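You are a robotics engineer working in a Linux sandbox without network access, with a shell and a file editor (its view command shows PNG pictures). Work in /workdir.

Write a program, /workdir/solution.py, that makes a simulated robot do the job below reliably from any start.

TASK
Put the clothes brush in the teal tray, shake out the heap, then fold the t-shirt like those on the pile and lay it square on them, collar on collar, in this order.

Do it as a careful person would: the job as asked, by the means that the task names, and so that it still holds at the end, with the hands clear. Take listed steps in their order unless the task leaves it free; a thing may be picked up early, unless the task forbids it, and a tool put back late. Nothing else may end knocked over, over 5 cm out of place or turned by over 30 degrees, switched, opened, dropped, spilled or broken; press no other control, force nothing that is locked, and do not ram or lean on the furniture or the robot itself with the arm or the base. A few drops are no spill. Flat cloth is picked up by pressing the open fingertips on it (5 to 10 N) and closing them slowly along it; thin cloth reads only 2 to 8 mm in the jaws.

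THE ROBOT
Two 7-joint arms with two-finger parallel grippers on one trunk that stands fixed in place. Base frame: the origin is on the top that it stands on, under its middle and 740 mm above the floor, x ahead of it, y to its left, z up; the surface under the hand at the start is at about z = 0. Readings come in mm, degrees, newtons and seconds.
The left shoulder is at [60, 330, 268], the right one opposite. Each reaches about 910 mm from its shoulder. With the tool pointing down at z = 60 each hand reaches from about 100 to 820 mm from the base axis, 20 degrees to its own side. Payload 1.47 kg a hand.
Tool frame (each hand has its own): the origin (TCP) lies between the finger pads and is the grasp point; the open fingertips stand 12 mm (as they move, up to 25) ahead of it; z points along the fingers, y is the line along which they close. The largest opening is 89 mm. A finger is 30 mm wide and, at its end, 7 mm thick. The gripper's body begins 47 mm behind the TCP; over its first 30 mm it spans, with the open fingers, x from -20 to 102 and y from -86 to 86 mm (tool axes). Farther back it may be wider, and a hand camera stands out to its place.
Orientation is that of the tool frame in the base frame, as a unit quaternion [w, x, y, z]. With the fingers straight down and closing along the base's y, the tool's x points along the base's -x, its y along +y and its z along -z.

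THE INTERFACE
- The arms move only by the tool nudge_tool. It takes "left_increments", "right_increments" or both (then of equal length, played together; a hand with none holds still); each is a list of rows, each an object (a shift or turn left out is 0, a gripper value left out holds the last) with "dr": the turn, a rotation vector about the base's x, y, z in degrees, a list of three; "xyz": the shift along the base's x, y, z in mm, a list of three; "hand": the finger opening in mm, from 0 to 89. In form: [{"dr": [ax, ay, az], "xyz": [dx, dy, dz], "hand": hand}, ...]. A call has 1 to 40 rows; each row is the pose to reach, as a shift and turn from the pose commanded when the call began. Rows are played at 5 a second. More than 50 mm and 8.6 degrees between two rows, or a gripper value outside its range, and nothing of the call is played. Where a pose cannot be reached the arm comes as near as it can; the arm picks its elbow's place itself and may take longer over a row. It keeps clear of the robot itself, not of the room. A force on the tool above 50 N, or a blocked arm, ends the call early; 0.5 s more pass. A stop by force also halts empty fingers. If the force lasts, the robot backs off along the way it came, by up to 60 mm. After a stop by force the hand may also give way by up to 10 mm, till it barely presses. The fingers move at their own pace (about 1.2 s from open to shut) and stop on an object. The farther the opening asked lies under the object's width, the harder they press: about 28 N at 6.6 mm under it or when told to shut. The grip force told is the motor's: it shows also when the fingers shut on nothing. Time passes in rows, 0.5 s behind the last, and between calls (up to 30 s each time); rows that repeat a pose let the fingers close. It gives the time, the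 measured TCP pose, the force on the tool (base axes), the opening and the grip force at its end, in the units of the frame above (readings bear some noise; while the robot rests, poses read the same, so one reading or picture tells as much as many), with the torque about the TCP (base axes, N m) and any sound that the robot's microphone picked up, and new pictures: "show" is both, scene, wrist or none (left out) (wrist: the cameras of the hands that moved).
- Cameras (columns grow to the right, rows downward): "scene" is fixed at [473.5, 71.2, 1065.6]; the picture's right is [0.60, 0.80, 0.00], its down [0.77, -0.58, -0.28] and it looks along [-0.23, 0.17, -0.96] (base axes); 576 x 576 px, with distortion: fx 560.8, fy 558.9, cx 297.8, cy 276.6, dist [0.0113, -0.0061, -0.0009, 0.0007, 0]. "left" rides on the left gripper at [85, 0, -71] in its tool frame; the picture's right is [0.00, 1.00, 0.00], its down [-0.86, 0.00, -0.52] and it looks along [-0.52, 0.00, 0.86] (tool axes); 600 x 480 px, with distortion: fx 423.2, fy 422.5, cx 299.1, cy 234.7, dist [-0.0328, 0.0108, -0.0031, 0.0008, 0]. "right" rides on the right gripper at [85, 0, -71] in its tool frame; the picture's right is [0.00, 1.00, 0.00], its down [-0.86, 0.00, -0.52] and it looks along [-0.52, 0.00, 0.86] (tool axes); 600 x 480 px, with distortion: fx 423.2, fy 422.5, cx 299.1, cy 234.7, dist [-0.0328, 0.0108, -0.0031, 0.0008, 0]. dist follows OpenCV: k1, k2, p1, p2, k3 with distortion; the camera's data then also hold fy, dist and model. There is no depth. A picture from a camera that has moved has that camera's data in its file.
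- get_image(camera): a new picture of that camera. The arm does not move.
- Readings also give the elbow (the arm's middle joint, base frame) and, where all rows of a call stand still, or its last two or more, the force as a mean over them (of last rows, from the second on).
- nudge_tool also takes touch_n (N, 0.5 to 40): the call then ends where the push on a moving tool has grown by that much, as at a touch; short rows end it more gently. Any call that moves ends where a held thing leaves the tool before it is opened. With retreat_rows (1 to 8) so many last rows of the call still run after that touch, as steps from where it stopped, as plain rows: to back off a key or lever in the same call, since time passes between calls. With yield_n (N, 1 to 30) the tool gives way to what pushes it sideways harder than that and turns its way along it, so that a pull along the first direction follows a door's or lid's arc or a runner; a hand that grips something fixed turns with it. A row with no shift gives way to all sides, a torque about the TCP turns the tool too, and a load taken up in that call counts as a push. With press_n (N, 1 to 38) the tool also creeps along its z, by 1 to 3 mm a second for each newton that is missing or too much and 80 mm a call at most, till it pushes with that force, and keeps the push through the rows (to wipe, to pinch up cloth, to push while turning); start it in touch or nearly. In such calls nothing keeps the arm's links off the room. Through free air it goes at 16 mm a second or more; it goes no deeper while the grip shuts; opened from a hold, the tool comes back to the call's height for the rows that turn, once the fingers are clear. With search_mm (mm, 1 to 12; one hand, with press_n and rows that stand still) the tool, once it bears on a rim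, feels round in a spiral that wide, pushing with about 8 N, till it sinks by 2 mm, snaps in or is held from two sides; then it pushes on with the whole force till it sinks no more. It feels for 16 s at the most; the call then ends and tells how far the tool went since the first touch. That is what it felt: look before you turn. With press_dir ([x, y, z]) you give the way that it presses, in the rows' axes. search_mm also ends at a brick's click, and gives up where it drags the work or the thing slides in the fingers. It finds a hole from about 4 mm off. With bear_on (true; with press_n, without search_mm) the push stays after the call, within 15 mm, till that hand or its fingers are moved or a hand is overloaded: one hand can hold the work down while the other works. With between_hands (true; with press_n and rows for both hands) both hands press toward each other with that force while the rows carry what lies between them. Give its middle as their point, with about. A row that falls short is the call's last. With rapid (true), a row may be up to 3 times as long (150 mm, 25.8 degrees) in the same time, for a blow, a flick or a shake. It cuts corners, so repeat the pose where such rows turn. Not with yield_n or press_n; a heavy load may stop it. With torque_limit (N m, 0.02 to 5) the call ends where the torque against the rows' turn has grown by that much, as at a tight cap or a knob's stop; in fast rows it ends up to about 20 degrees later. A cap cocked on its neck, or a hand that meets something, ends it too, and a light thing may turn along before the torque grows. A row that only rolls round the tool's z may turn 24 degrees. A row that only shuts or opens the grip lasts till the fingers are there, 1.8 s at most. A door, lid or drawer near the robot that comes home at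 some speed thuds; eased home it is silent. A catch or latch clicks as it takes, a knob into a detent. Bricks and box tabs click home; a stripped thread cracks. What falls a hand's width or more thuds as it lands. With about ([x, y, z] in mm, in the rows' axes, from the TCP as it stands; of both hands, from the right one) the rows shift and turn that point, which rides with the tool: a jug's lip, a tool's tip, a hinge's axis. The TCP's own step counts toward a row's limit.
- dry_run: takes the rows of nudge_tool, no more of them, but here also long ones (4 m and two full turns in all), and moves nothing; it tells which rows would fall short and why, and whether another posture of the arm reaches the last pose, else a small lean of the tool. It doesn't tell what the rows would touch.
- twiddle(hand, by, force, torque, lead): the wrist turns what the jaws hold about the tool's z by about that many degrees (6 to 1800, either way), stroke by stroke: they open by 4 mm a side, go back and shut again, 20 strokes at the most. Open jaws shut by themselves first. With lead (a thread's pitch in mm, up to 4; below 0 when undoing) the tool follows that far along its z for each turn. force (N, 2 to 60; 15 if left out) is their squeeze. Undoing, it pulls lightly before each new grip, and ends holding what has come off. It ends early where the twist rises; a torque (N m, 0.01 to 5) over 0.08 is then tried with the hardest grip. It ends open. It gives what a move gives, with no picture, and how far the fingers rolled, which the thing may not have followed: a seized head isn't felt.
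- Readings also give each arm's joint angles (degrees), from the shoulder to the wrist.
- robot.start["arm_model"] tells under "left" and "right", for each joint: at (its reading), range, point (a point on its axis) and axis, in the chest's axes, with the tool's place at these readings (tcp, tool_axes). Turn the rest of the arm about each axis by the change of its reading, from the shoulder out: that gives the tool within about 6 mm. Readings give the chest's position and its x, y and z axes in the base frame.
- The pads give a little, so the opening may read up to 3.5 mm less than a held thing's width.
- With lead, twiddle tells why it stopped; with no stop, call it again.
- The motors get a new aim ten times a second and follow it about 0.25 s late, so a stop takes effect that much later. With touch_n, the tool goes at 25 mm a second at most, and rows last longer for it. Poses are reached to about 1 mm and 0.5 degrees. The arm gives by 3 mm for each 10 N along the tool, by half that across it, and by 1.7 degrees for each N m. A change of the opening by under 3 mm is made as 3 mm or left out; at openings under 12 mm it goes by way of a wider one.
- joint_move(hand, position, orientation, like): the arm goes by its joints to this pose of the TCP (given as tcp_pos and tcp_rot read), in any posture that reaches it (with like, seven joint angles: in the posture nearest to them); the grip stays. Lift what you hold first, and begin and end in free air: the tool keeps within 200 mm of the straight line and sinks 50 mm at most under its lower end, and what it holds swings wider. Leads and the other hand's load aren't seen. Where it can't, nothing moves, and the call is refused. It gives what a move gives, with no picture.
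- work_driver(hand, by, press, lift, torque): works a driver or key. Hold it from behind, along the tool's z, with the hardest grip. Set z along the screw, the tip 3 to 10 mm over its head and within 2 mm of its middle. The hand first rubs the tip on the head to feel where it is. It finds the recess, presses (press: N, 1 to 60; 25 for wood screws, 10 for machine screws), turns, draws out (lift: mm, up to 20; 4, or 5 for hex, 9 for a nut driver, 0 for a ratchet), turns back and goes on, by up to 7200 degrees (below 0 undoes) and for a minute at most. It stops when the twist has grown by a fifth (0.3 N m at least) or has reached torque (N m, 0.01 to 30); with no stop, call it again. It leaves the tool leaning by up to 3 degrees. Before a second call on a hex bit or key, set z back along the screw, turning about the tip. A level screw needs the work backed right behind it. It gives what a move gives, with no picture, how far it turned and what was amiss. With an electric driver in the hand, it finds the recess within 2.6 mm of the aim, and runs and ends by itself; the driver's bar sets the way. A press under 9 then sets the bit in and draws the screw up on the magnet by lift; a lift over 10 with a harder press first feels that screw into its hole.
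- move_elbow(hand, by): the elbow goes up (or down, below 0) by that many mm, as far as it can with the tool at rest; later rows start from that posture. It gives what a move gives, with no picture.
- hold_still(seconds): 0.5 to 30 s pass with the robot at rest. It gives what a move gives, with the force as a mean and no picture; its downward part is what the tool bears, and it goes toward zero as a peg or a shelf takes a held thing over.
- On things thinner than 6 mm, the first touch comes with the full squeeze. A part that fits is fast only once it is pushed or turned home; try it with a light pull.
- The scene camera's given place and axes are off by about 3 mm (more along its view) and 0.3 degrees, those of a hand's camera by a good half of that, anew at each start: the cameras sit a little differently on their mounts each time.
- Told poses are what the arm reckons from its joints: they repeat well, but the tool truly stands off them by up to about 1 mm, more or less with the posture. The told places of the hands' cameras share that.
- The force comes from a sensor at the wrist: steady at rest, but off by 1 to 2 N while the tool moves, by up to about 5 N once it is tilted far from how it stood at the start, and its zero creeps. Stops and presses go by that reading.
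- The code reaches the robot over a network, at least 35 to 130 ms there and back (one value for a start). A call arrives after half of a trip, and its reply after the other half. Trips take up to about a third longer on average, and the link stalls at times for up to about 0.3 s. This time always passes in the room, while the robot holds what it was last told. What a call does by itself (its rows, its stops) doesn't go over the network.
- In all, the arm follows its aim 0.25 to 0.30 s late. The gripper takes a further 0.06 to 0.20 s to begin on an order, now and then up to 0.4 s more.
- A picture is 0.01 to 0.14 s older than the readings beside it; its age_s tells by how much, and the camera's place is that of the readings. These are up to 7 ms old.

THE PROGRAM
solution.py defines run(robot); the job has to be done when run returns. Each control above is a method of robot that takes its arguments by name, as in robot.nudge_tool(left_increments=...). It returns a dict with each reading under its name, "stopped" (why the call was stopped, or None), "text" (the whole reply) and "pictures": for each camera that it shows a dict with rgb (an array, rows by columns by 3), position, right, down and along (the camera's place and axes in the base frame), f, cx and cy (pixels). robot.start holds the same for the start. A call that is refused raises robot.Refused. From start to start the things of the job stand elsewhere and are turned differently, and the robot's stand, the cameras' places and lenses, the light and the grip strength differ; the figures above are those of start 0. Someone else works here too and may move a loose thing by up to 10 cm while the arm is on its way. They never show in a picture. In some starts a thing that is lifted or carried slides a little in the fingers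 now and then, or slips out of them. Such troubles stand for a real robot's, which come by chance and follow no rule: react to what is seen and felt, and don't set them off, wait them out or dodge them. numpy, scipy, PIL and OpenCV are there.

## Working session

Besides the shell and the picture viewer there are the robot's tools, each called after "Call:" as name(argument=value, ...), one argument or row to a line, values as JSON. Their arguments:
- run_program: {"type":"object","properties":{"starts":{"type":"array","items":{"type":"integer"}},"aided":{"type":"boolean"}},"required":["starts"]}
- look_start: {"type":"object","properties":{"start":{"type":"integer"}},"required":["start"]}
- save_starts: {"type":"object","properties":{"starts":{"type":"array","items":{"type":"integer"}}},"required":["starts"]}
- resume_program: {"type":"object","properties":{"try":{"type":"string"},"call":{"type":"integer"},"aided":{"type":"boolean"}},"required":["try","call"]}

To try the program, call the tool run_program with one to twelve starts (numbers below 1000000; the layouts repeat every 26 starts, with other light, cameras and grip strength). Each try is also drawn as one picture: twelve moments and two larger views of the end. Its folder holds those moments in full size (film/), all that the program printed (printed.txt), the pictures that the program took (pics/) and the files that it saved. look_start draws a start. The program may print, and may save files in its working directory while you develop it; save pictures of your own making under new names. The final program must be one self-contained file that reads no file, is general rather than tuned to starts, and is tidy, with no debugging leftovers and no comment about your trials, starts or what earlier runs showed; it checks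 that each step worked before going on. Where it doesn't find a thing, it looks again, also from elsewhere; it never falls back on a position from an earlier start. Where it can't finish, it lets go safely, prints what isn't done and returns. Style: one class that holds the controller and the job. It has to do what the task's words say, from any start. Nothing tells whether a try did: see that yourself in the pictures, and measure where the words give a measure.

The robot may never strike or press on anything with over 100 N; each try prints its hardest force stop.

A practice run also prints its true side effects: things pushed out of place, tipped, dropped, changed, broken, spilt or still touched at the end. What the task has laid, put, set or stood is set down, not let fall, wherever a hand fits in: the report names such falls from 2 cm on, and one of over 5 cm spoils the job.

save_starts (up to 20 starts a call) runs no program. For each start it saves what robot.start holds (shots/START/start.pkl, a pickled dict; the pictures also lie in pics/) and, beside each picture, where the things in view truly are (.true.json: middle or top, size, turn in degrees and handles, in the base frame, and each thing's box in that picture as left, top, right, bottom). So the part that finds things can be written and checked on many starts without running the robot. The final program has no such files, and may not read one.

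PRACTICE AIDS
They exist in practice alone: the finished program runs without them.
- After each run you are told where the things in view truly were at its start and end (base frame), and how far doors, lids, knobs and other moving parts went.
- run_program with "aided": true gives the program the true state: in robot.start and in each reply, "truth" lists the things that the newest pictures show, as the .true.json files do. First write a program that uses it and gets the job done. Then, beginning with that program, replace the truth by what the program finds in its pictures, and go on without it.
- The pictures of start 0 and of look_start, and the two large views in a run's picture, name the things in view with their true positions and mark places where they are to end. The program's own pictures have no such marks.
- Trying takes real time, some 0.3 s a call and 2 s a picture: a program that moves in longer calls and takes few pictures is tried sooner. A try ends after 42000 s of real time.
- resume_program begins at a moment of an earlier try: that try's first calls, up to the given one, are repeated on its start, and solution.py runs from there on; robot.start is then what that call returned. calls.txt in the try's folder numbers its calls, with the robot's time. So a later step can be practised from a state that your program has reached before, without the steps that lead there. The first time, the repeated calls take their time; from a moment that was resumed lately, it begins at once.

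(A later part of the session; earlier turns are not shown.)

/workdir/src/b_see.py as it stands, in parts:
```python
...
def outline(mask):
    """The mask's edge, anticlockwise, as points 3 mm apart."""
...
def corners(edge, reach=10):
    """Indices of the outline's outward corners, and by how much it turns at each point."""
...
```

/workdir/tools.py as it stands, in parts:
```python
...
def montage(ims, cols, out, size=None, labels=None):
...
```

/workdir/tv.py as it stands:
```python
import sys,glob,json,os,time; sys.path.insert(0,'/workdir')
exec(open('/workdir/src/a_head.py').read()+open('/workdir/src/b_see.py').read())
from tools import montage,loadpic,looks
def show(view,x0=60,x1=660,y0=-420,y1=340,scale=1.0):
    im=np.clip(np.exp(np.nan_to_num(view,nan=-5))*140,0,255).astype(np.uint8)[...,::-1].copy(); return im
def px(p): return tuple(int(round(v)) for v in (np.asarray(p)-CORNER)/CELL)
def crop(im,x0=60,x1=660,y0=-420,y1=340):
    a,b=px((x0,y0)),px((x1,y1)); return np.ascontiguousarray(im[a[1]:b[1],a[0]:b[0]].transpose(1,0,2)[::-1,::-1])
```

View /workdir/tmp/m1.png

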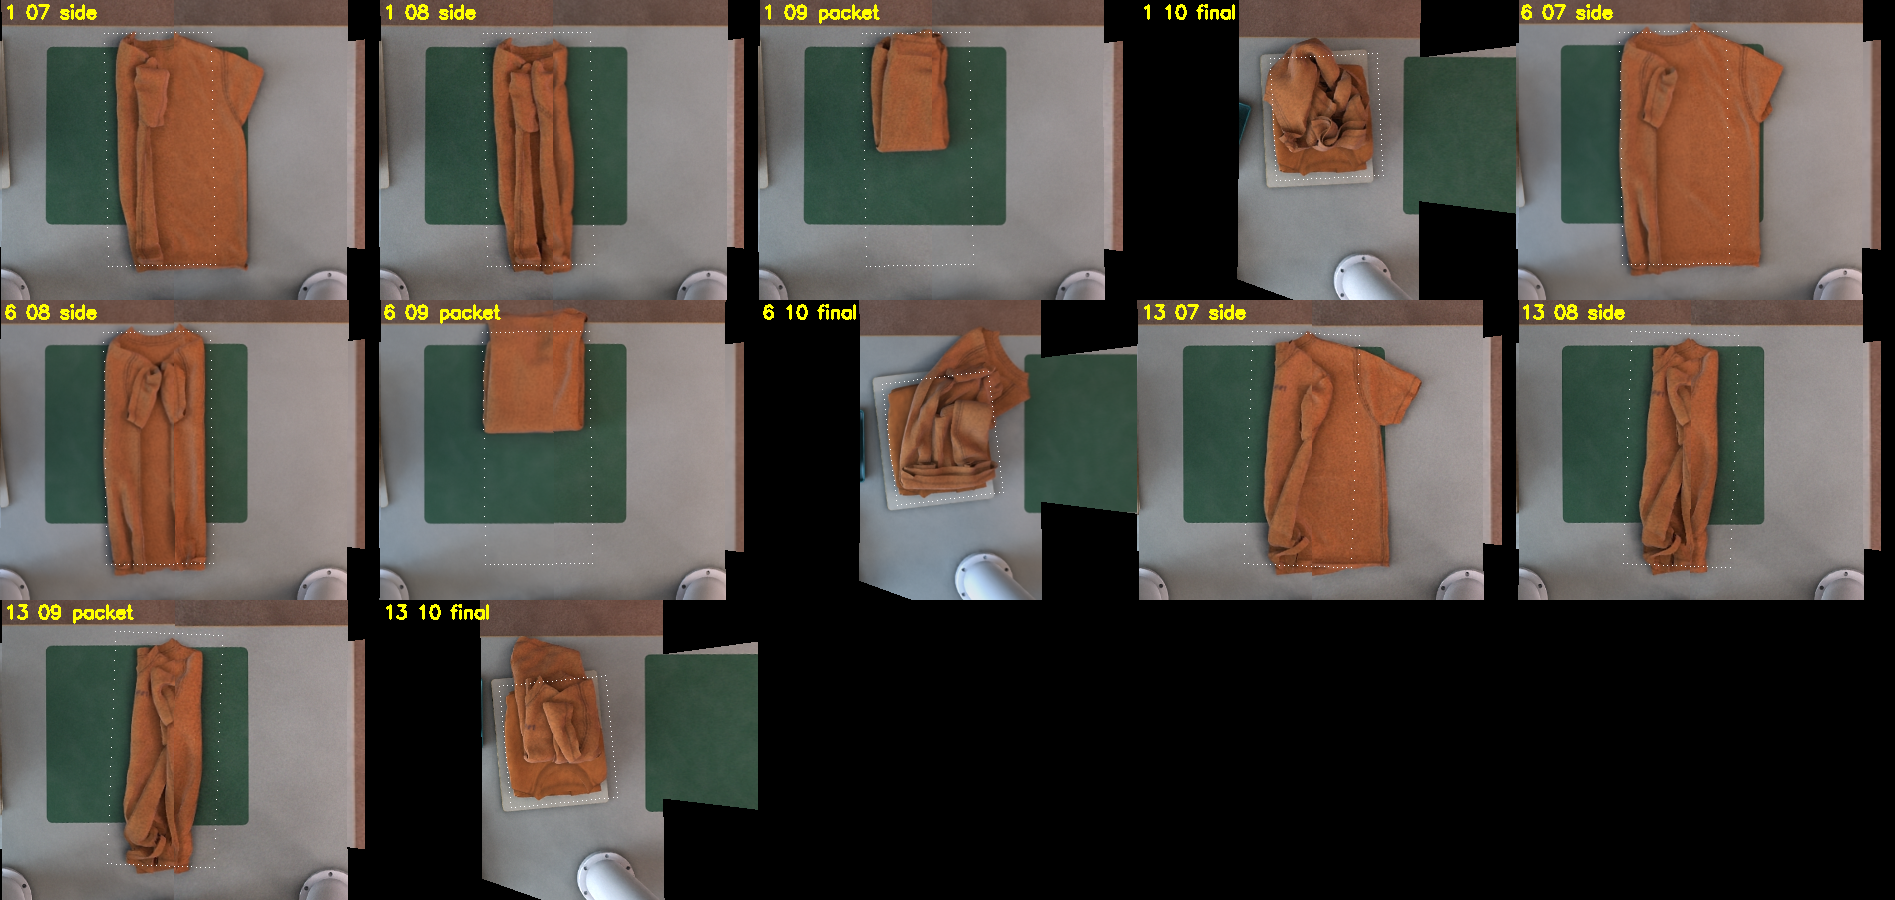

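View /workdir/tmp/m2.png

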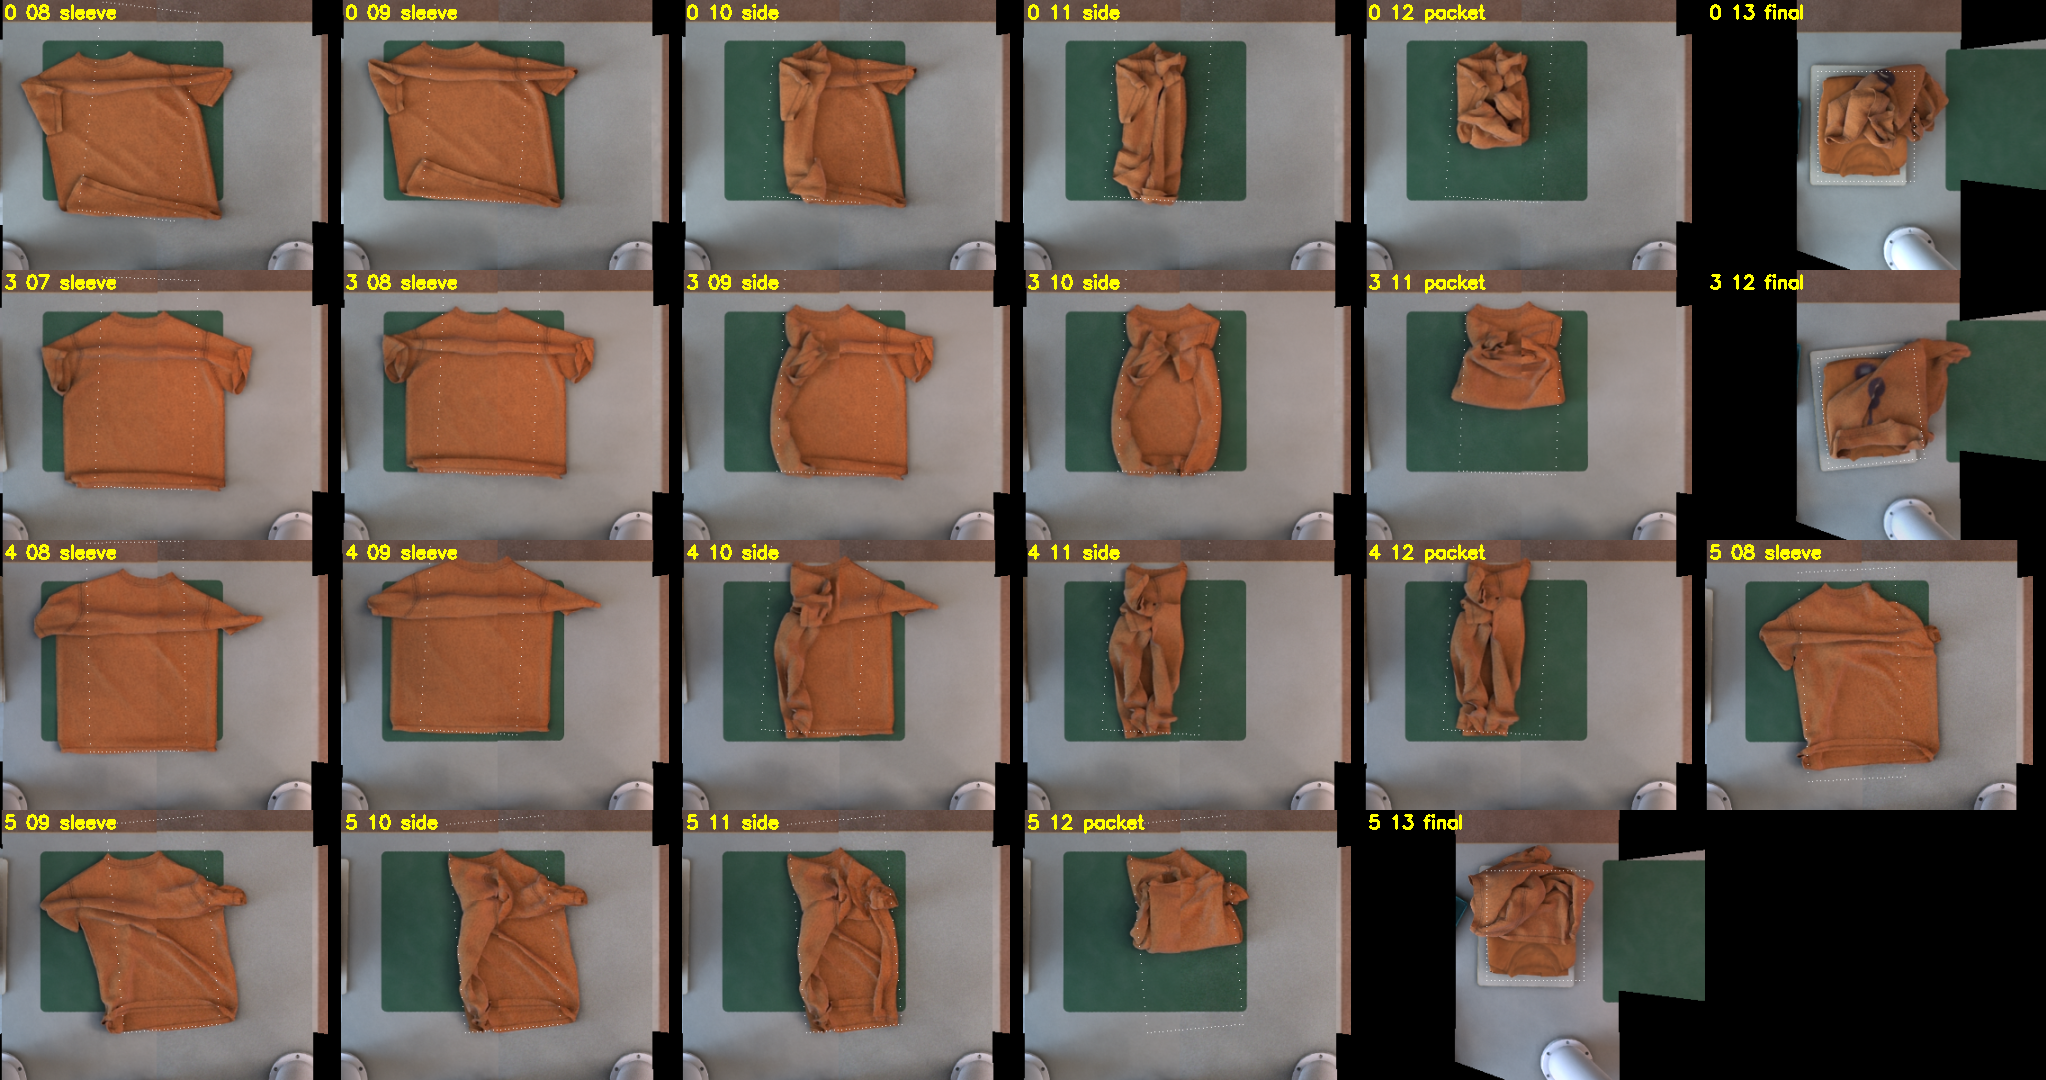

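```bash
cd /workdir && python3 - <<'E'
from tools import *
import cv2
ims=[];lab=[]
for s in (6,1,3,5):
    for n in ('lifted_scene','lifted_left','above_scene','down_scene'):
        im=cv2.imread(f'runs/008_start{s}/n_{n}.png')[...,::-1]
        ims.append(cv2.resize(im,(480,480) if 'scene' in n else (480,384))); lab.append(f'{s} {n}')
ims=[np.pad(i,((0,480-i.shape[0]),(0,0),(0,0))) for i in ims]
montage(ims,4,'tmp/m1.png',labels=lab)
E
ls runs/008_start6; python3 sv.py tmp/m2.png 2 2.4 'state|side|pack' runs/008_start6
```

```text
calls.txt
f047_l.jpg
f047_r.jpg
f048_l.jpg
f048_r.jpg
f049_l.jpg
f049_r.jpg
f050_l.jpg
f050_r.jpg
f051_l.jpg
f051_r.jpg
f052_l.jpg
f052_r.jpg
f053_l.jpg
f053_r.jpg
f054_l.jpg
f054_r.jpg
f055_l.jpg
f055_r.jpg
f056_l.jpg
f056_r.jpg
f057_l.jpg
f057_r.jpg
f058_l.jpg
f059_l.jpg
f059_r.jpg
f060_l.jpg
f060_r.jpg
f061_l.jpg
f061_r.jpg
f062_l.jpg
f062_r.jpg
f063_l.jpg
f063_r.jpg
f064_l.jpg
f064_r.jpg
f067_l.jpg
f067_r.jpg
f070_l.jpg
f070_r.jpg
f073_l.jpg
f073_r.jpg
f074_r.jpg
f075_l.jpg
film
film.png
log.txt
n_above_left.png
n_above_scene.png
n_down_left.png
n_down_scene.png
n_lifted_left.png
n_lifted_scene.png
pics
printed.txt
solution.py
text.txt
v01.pkl
v02.pkl
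v03.pkl
v04.pkl
v05.pkl
v06.pkl
v07.pkl
v08.pkl
v09.pkl
v10.pkl
7
```

View /workdir/tmp/m1.png

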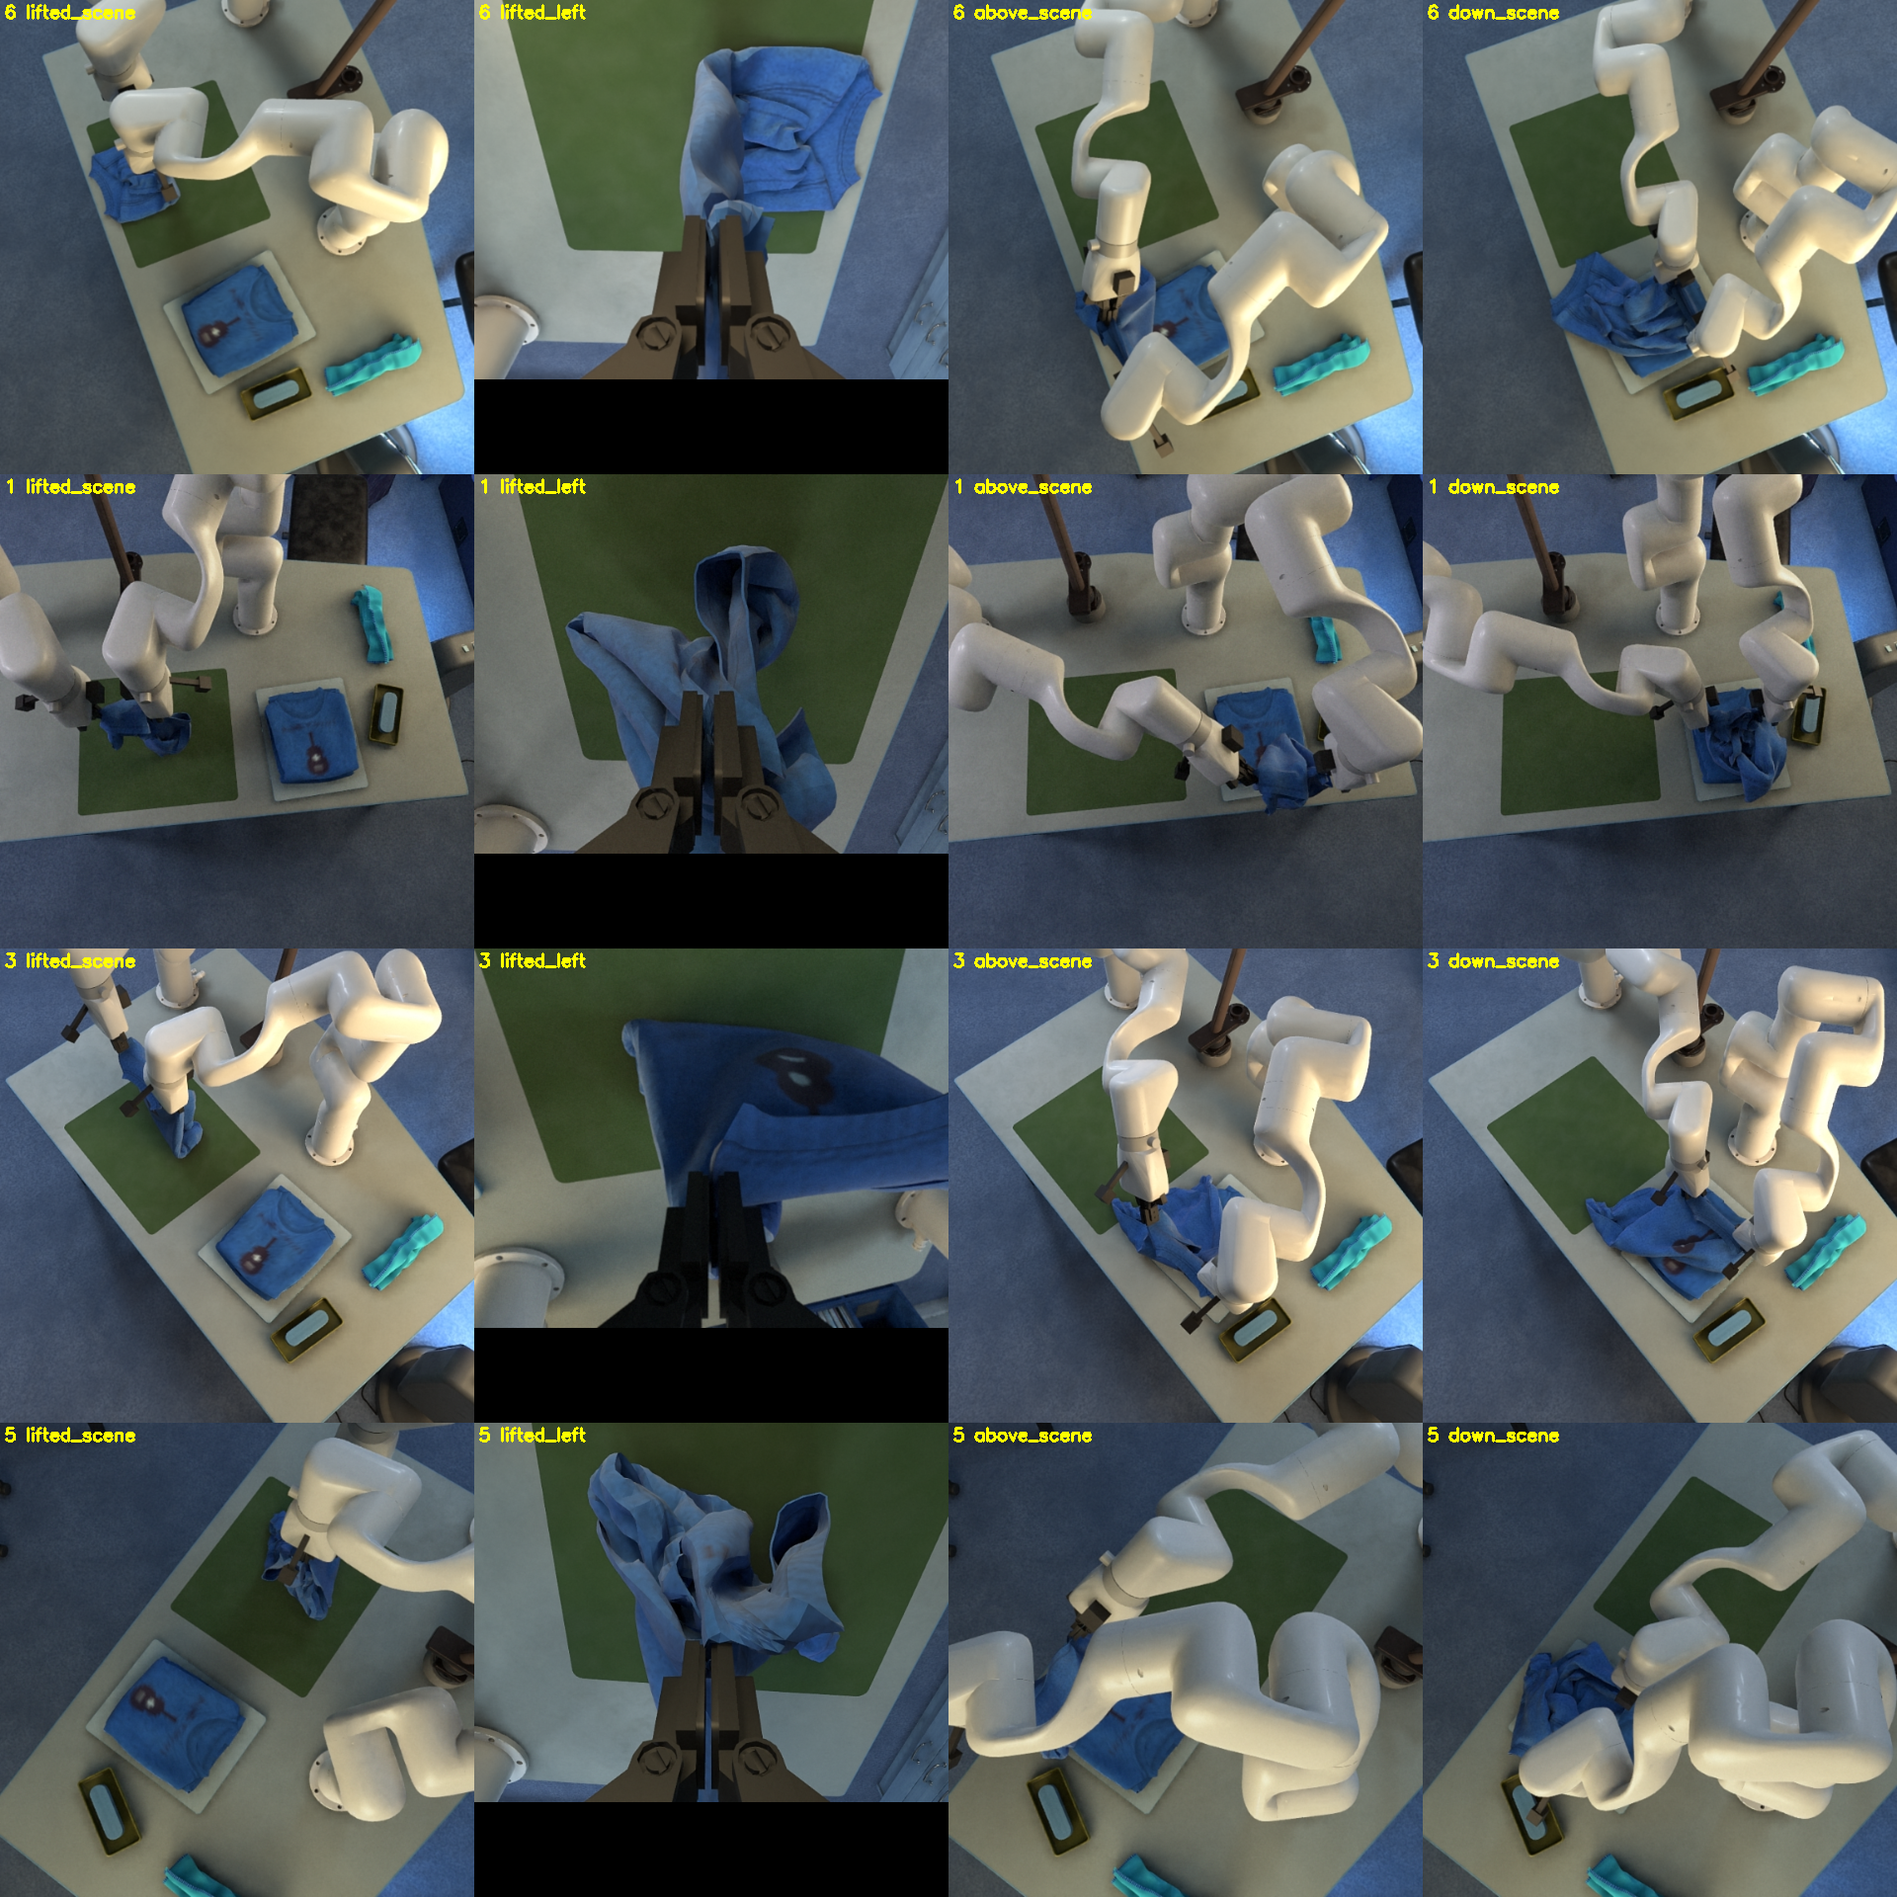

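View /workdir/tmp/m2.png

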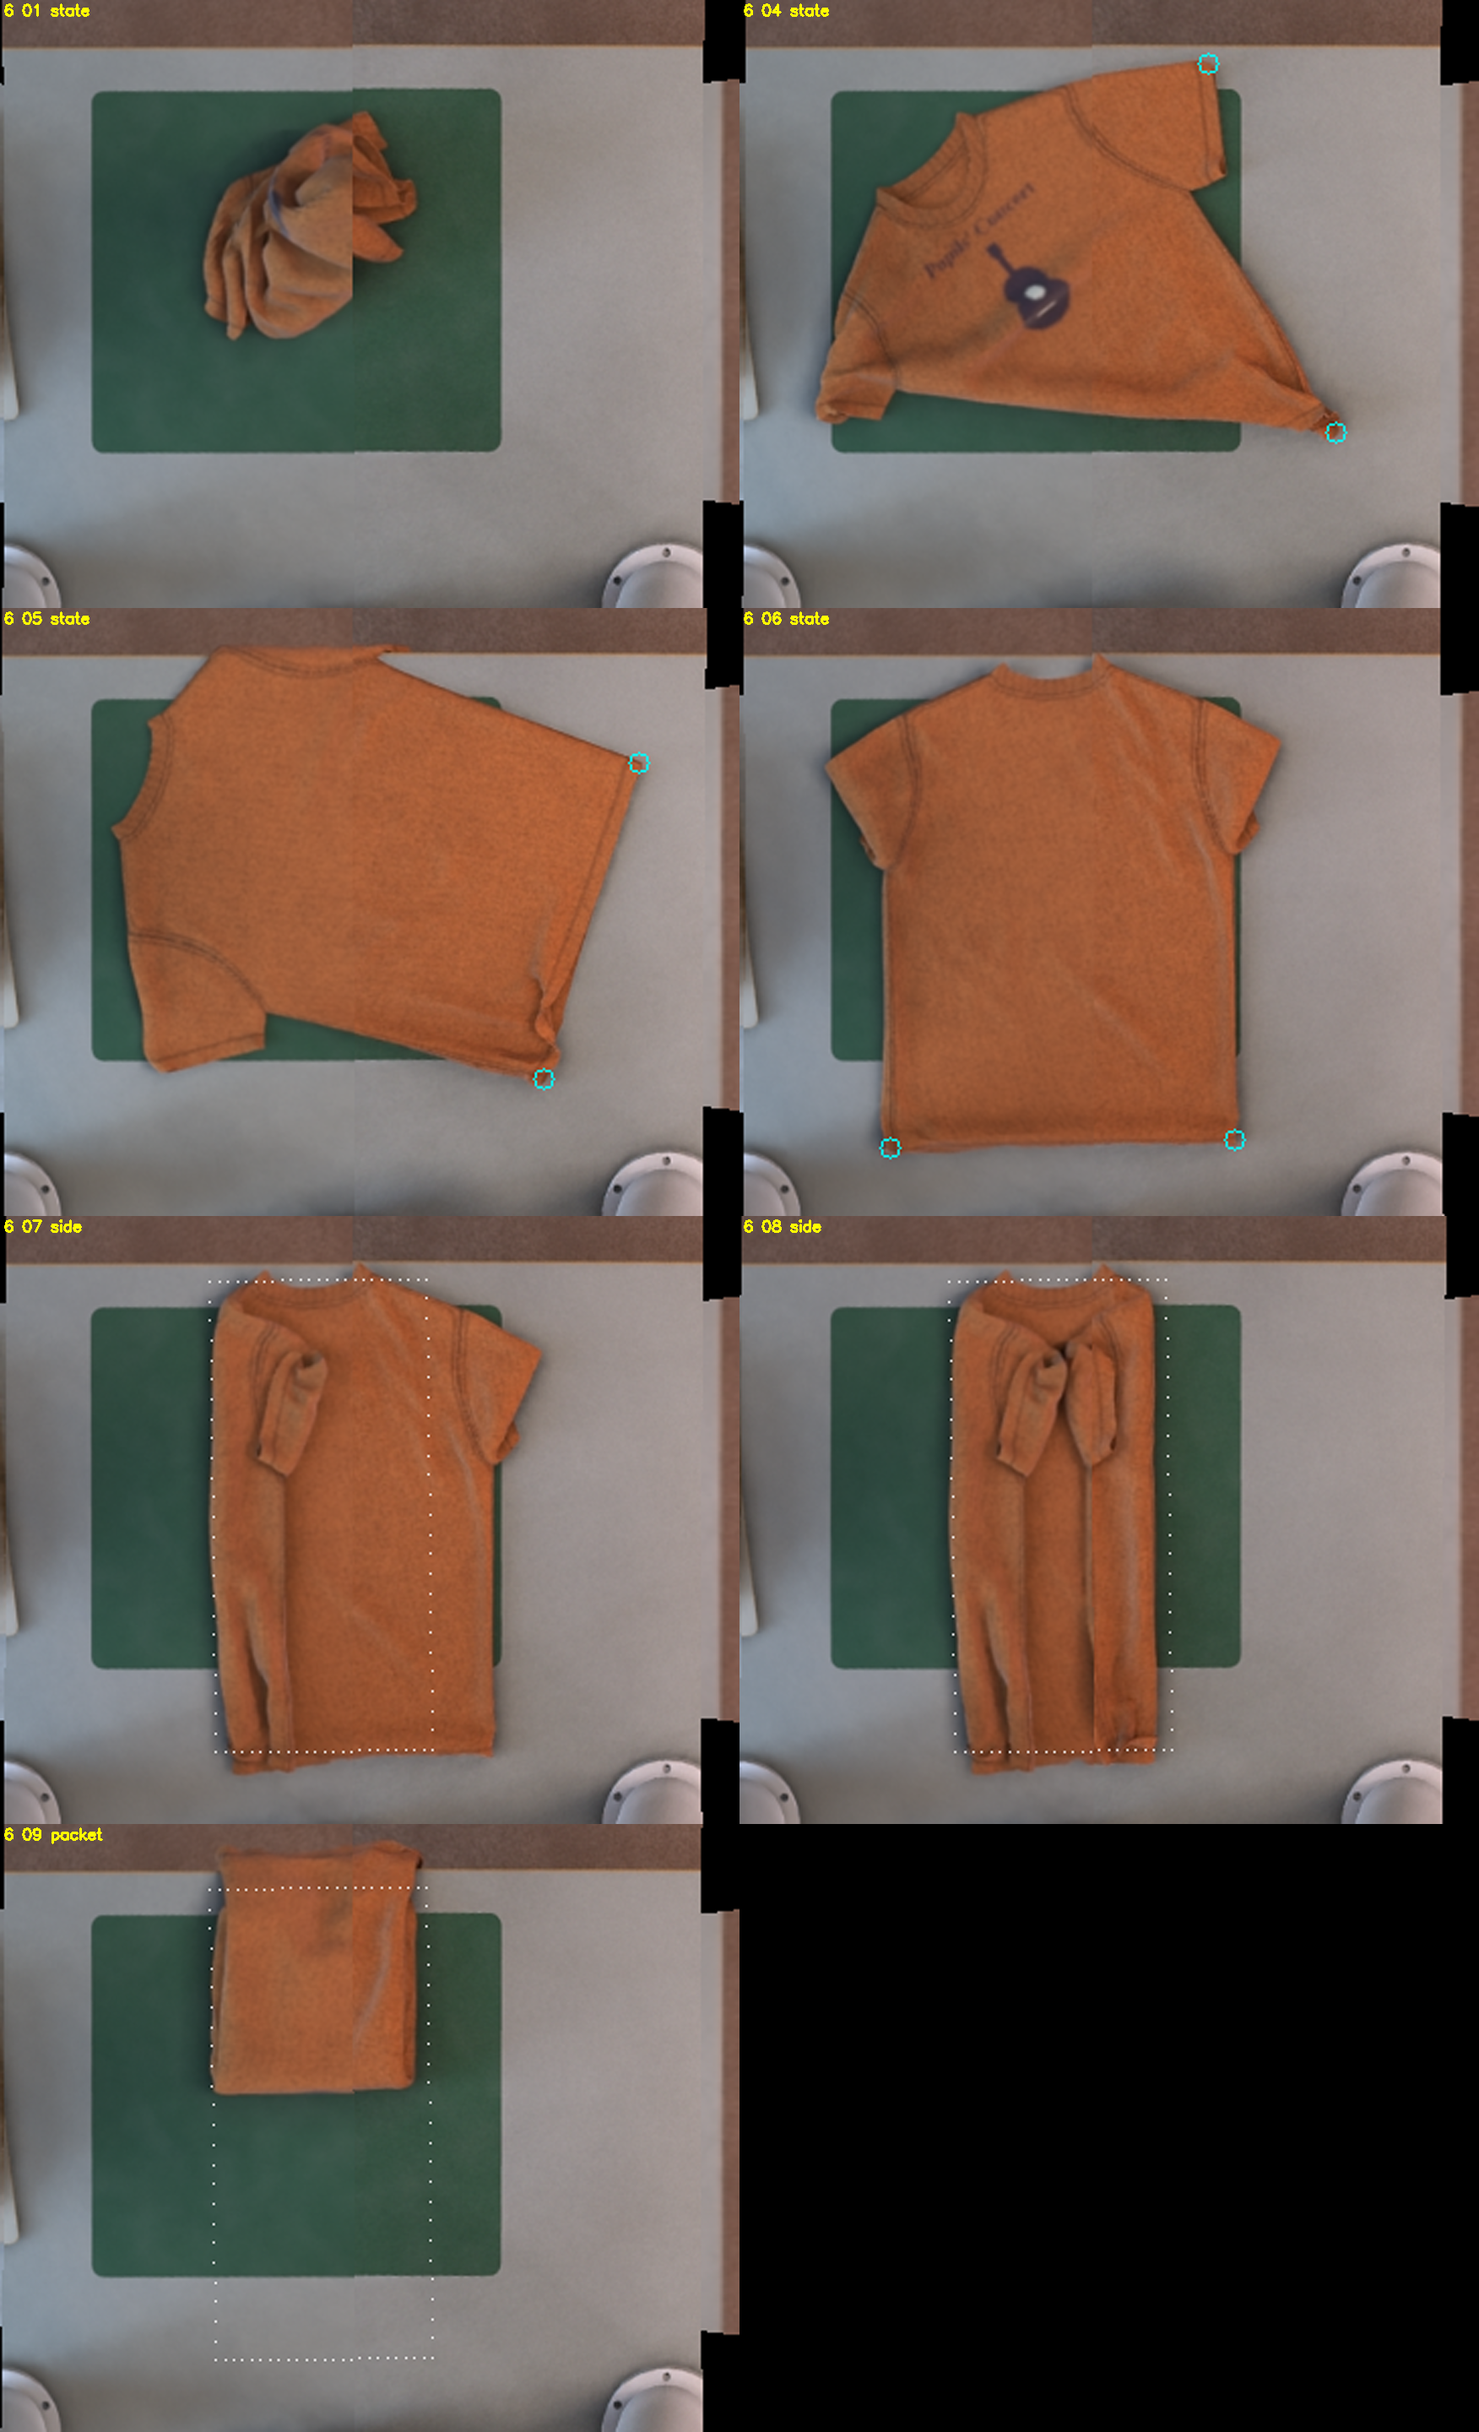

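```bash
cd /workdir && which gcc g++ cc clang tcc rustc go; python3 -c "import numba" ; python3 -c "import mujoco"; pip list 2>/dev/null | head -40; nproc; free -g; python3 - <<'E'
from tools import *
import cv2
ims=[];lab=[]
for n in (47,48,49,51,52,53,55,56,57,62,63,64):
    for h in 'lr':
        im=cv2.imread(f'runs/008_start6/f{n:03d}_{h}.jpg')
        ims.append(cv2.resize(im[60:420,100:500],None,fx=0.8,fy=0.8,interpolation=cv2.INTER_AREA)); lab.append(f'{n} {h}')
montage(ims,6,'tmp/m1.png',labels=lab)
E
```

```text
2
               total        used        free      shared  buff/cache   available
Mem:               3           0           3           0           0           3
Swap:              0           0           0which: no gcc in (/usr/local/sbin:/usr/local/bin:/usr/sbin:/usr/bin:/sbin:/bin)
which: no g++ in (/usr/local/sbin:/usr/local/bin:/usr/sbin:/usr/bin:/sbin:/bin)
which: no cc in (/usr/local/sbin:/usr/local/bin:/usr/sbin:/usr/bin:/sbin:/bin)
which: no clang in (/usr/local/sbin:/usr/local/bin:/usr/sbin:/usr/bin:/sbin:/bin)
which: no tcc in (/usr/local/sbin:/usr/local/bin:/usr/sbin:/usr/bin:/sbin:/bin)
which: no rustc in (/usr/local/sbin:/usr/local/bin:/usr/sbin:/usr/bin:/sbin:/bin)
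which: no go in (/usr/local/sbin:/usr/local/bin:/usr/sbin:/usr/bin:/sbin:/bin)
Traceback (most recent call last):
  File "<string>", line 1, in <module>
    import numba
ModuleNotFoundError: No module named 'numba'
```

```bash
cd /workdir && cat tools.py | head -40; python3 - <<'E'
from tools import *
import cv2
ims=[];lab=[]
for n in (47,48,49,51,52,53,55,56,57,62,63,64):
    for h in 'lr':
        im=cv2.imread(f'runs/008_start6/f{n:03d}_{h}.jpg')
        ims.append(cv2.resize(im[60:420,100:500],None,fx=0.8,fy=0.8,interpolation=cv2.INTER_AREA)); lab.append(f'{n} {h}')
montage(ims,6,'tmp/m1.png',labels=lab)
E
ls -la tmp/m1.png
```

```text
import cv2, numpy as np, glob, json, pickle
def montage(ims, cols, out, size=None, labels=None):
    r=[]
    for i,im in enumerate(ims):
        if isinstance(im,str): im=cv2.imread(im)
        if size: im=cv2.resize(im,size,interpolation=cv2.INTER_AREA)
        im=im.copy()
        if im.ndim==2: im=cv2.cvtColor(im,cv2.COLOR_GRAY2BGR)
        if labels: cv2.putText(im,str(labels[i]),(4,18),0,0.6,(0,255,255),2)
        r.append(im)
    h=max(i.shape[0] for i in r); w=max(i.shape[1] for i in r)
    rows=(len(r)+cols-1)//cols
    M=np.zeros((rows*h,cols*w,3),np.uint8)
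    for i,im in enumerate(r):
        M[i//cols*h:i//cols*h+im.shape[0], i%cols*w:i%cols*w+im.shape[1]]=im
    cv2.imwrite(out,M)
def project(pic,P):
    P=np.asarray(P,float); d=P-np.asarray(pic['position'],float)
    z=d@np.asarray(pic['along']); x=d@np.asarray(pic['right'])/z; y=d@np.asarray(pic['down'])/z
    k1,k2,p1,p2,k3=pic['dist']; r2=x*x+y*y; g=1+k1*r2+k2*r2*r2+k3*r2**3
    xd=x*g+2*p1*x*y+p2*(r2+2*x*x); yd=y*g+p1*(r2+2*y*y)+2*p2*x*y
    u=pic['f']*xd+pic['cx']; v=pic['fy']*yd+pic['cy']
    bad=(z<=1)|(r2>2.0)
    return np.stack([np.where(bad,-1e4,u),np.where(bad,-1e4,v)],-1)
def ortho(pic,z=0,x0=700,x1=-200,y0=900,y1=-500,s=2.0,grid=True):
    xs=np.arange(x0,x1,-s); ys=np.arange(y0,y1,-s)
    X,Y=np.meshgrid(xs,ys,indexing='ij')
    uv=project(pic,np.stack([X,Y,np.full_like(X,z)],-1)).astype(np.float32)
    im=cv2.remap(np.ascontiguousarray(pic['rgb'][...,::-1]),uv[...,0],uv[...,1],cv2.INTER_LINEAR)
    if grid:
        for x in range(int(np.ceil(x1/100))*100,int(x0)+1,100):
            r=int((x0-x)/s); im[min(r,len(im)-1),::4]=255; cv2.putText(im,str(x),(0,r),0,0.4,(0,255,255),1)
        for y in range(int(np.ceil(y1/100))*100,int(y0)+1,100):
            c=int((y0-y)/s); im[::4,min(c,im.shape[1]-1)]=255; cv2.putText(im,str(y),(c,10),0,0.4,(0,255,255),1)
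    return im
def loadpic(path):
    p=json.load(open(path.replace('.png','.json'))); p['rgb']=cv2.imread(path)[...,::-1].copy(); return p
import os
def fused(run,idx,s=2.0,x0=680,x1=40,y0=380,y1=-440,z=5):
    """ortho of wrist pictures with this index: left half from left cam, right half from right"""
-rw-r--r-- 1 agent agent 2525517 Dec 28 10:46 tmp/m1.png
```

View /workdir/tmp/m1.png

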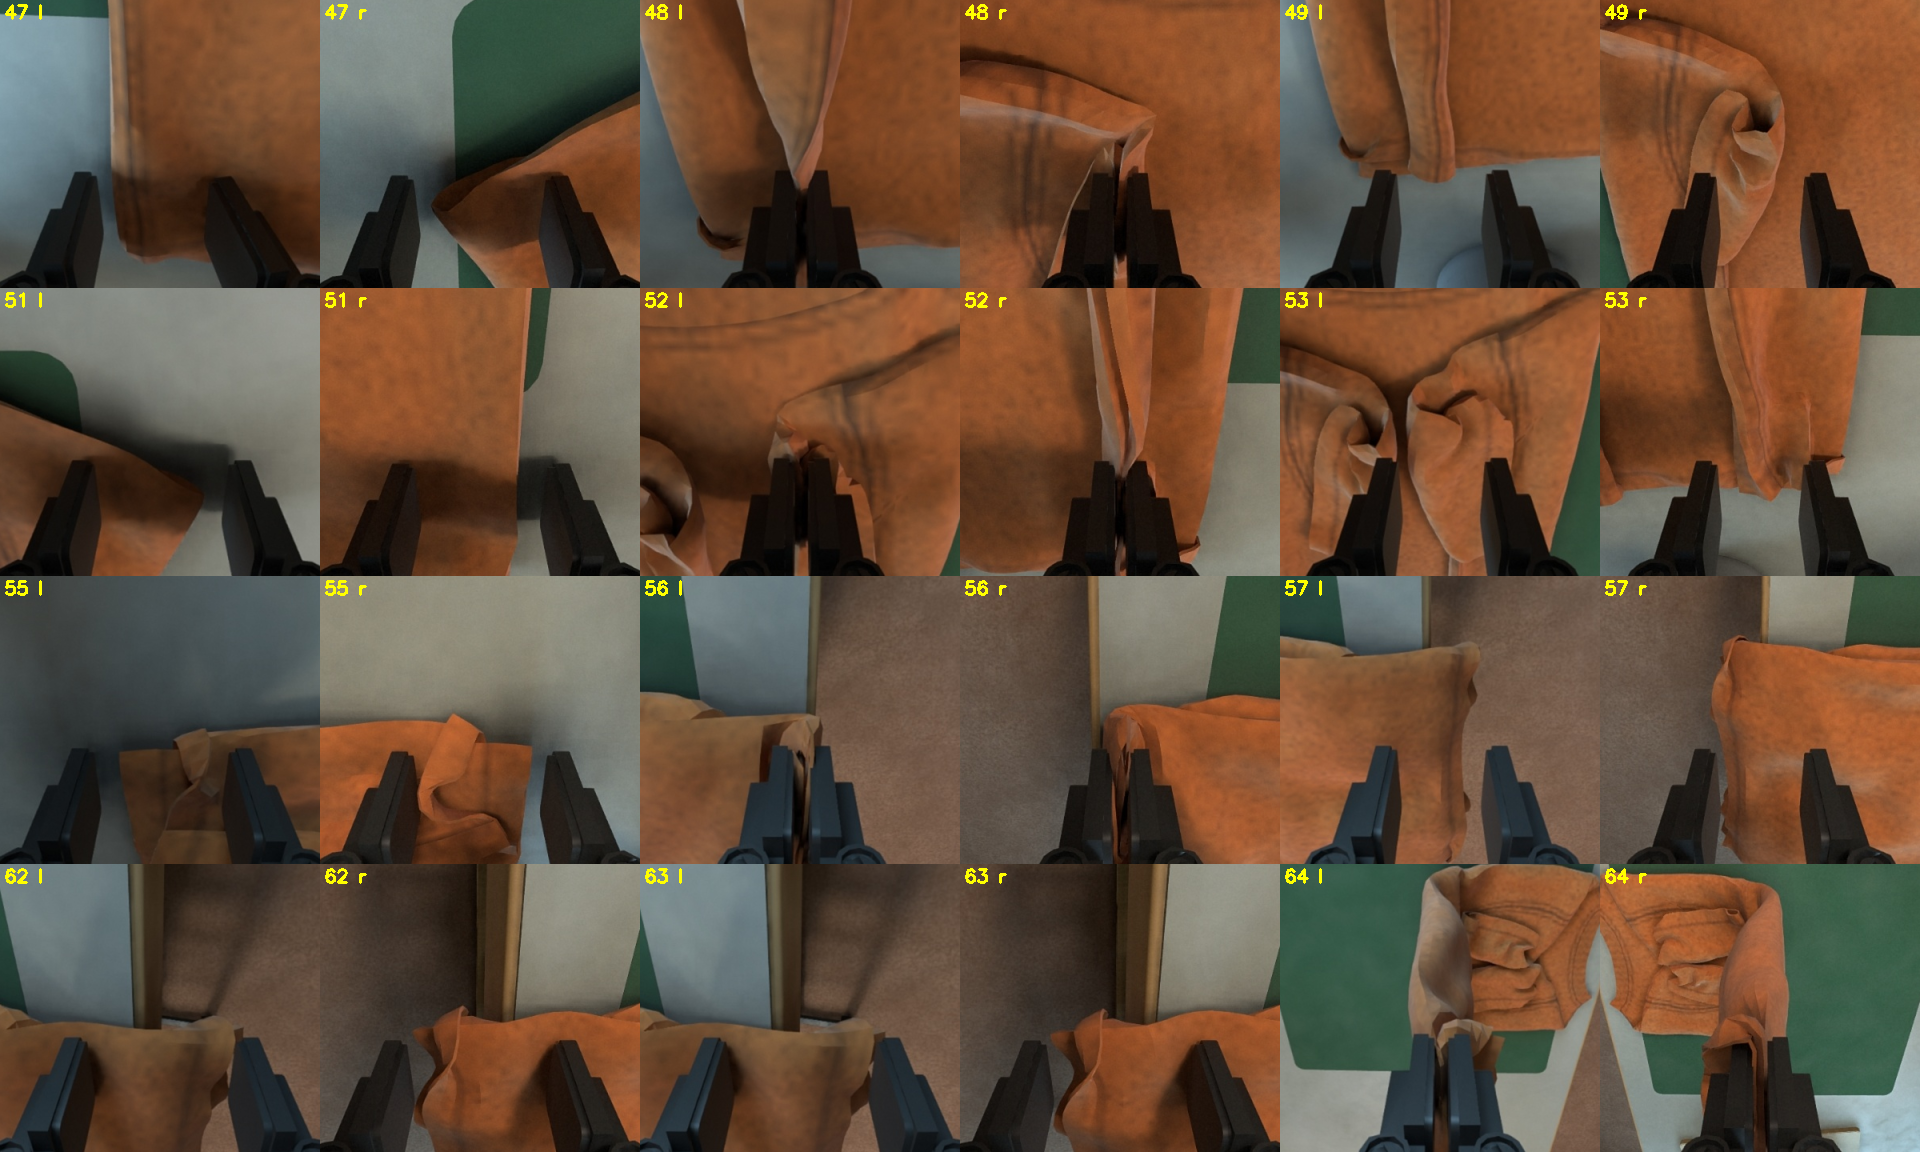

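```bash
cd /workdir && cat tv.py
python3 - <<'E'
from tv import *
import pickle
ims=[]
for s,n in ((13,6),(6,6),(3,5),(6,5),(6,4),(4,7)):
    v=pickle.load(open(f'runs/008_start{s}/v{n:02d}.pkl','rb'))
    view=v['view'].astype(np.float32)
    e=outline(v['mask']); idx,turn=corners(e,6)
    print(s,n,[(int(e[i][0]),int(e[i][1]),int(turn[i])) for i in idx])
    ims.append(cv2.resize(crop(show(view),y0=-330,y1=330),None,fx=2,fy=2,interpolation=cv2.INTER_CUBIC))
montage(ims,3,'tmp/m1.png')
E
```

```text
import sys,glob,json,os,time; sys.path.insert(0,'/workdir')
exec(open('/workdir/src/a_head.py').read()+open('/workdir/src/b_see.py').read())
from tools import montage,loadpic,looks
def show(view,x0=60,x1=660,y0=-420,y1=340,scale=1.0):
    im=np.clip(np.exp(np.nan_to_num(view,nan=-5))*140,0,255).astype(np.uint8)[...,::-1].copy(); return im
def px(p): return tuple(int(round(v)) for v in (np.asarray(p)-CORNER)/CELL)
def crop(im,x0=60,x1=660,y0=-420,y1=340):
    a,b=px((x0,y0)),px((x1,y1)); return np.ascontiguousarray(im[a[1]:b[1],a[0]:b[0]].transpose(1,0,2)[::-1,::-1])
13 6 [(497, -242, 62), (600, -18, 49), (593, 85, 73), (491, 241, 76), (406, 208, 49), (144, 166, 56), (128, -167, 94), (417, -196, 52)]
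6 6 [(526, -203, 70), (610, -26, 91), (600, 69, 59), (502, 238, 65), (415, 197, 42), (125, 180, 69), (131, -157, 82), (439, -181, 49)]
3 5 [(561, -192, 83), (613, 41, 83), (617, 155, 43), (457, 245, 64), (156, 163, 73), (179, 72, 40), (202, -193, 92)]
6 5 [(618, -74, 159), (617, 114, 46), (544, 179, 60), (439, 213, 64), (204, 170, 51), (226, 71, 68), (190, -202, 80), (212, -221, 49), (503, -302, 79)]
6 4 [(488, -149, 60), (595, -133, 66), (542, 110, 59), (470, 189, 65), (249, 248, 77), (248, 192, 60), (230, -258, 84)]
4 7 [(490, -238, 63), (607, -48, 70), (607, 61, 75), (502, 207, 59), (407, 218, 74), (126, 163, 70), (128, -172, 100), (411, -214, 61)]
```

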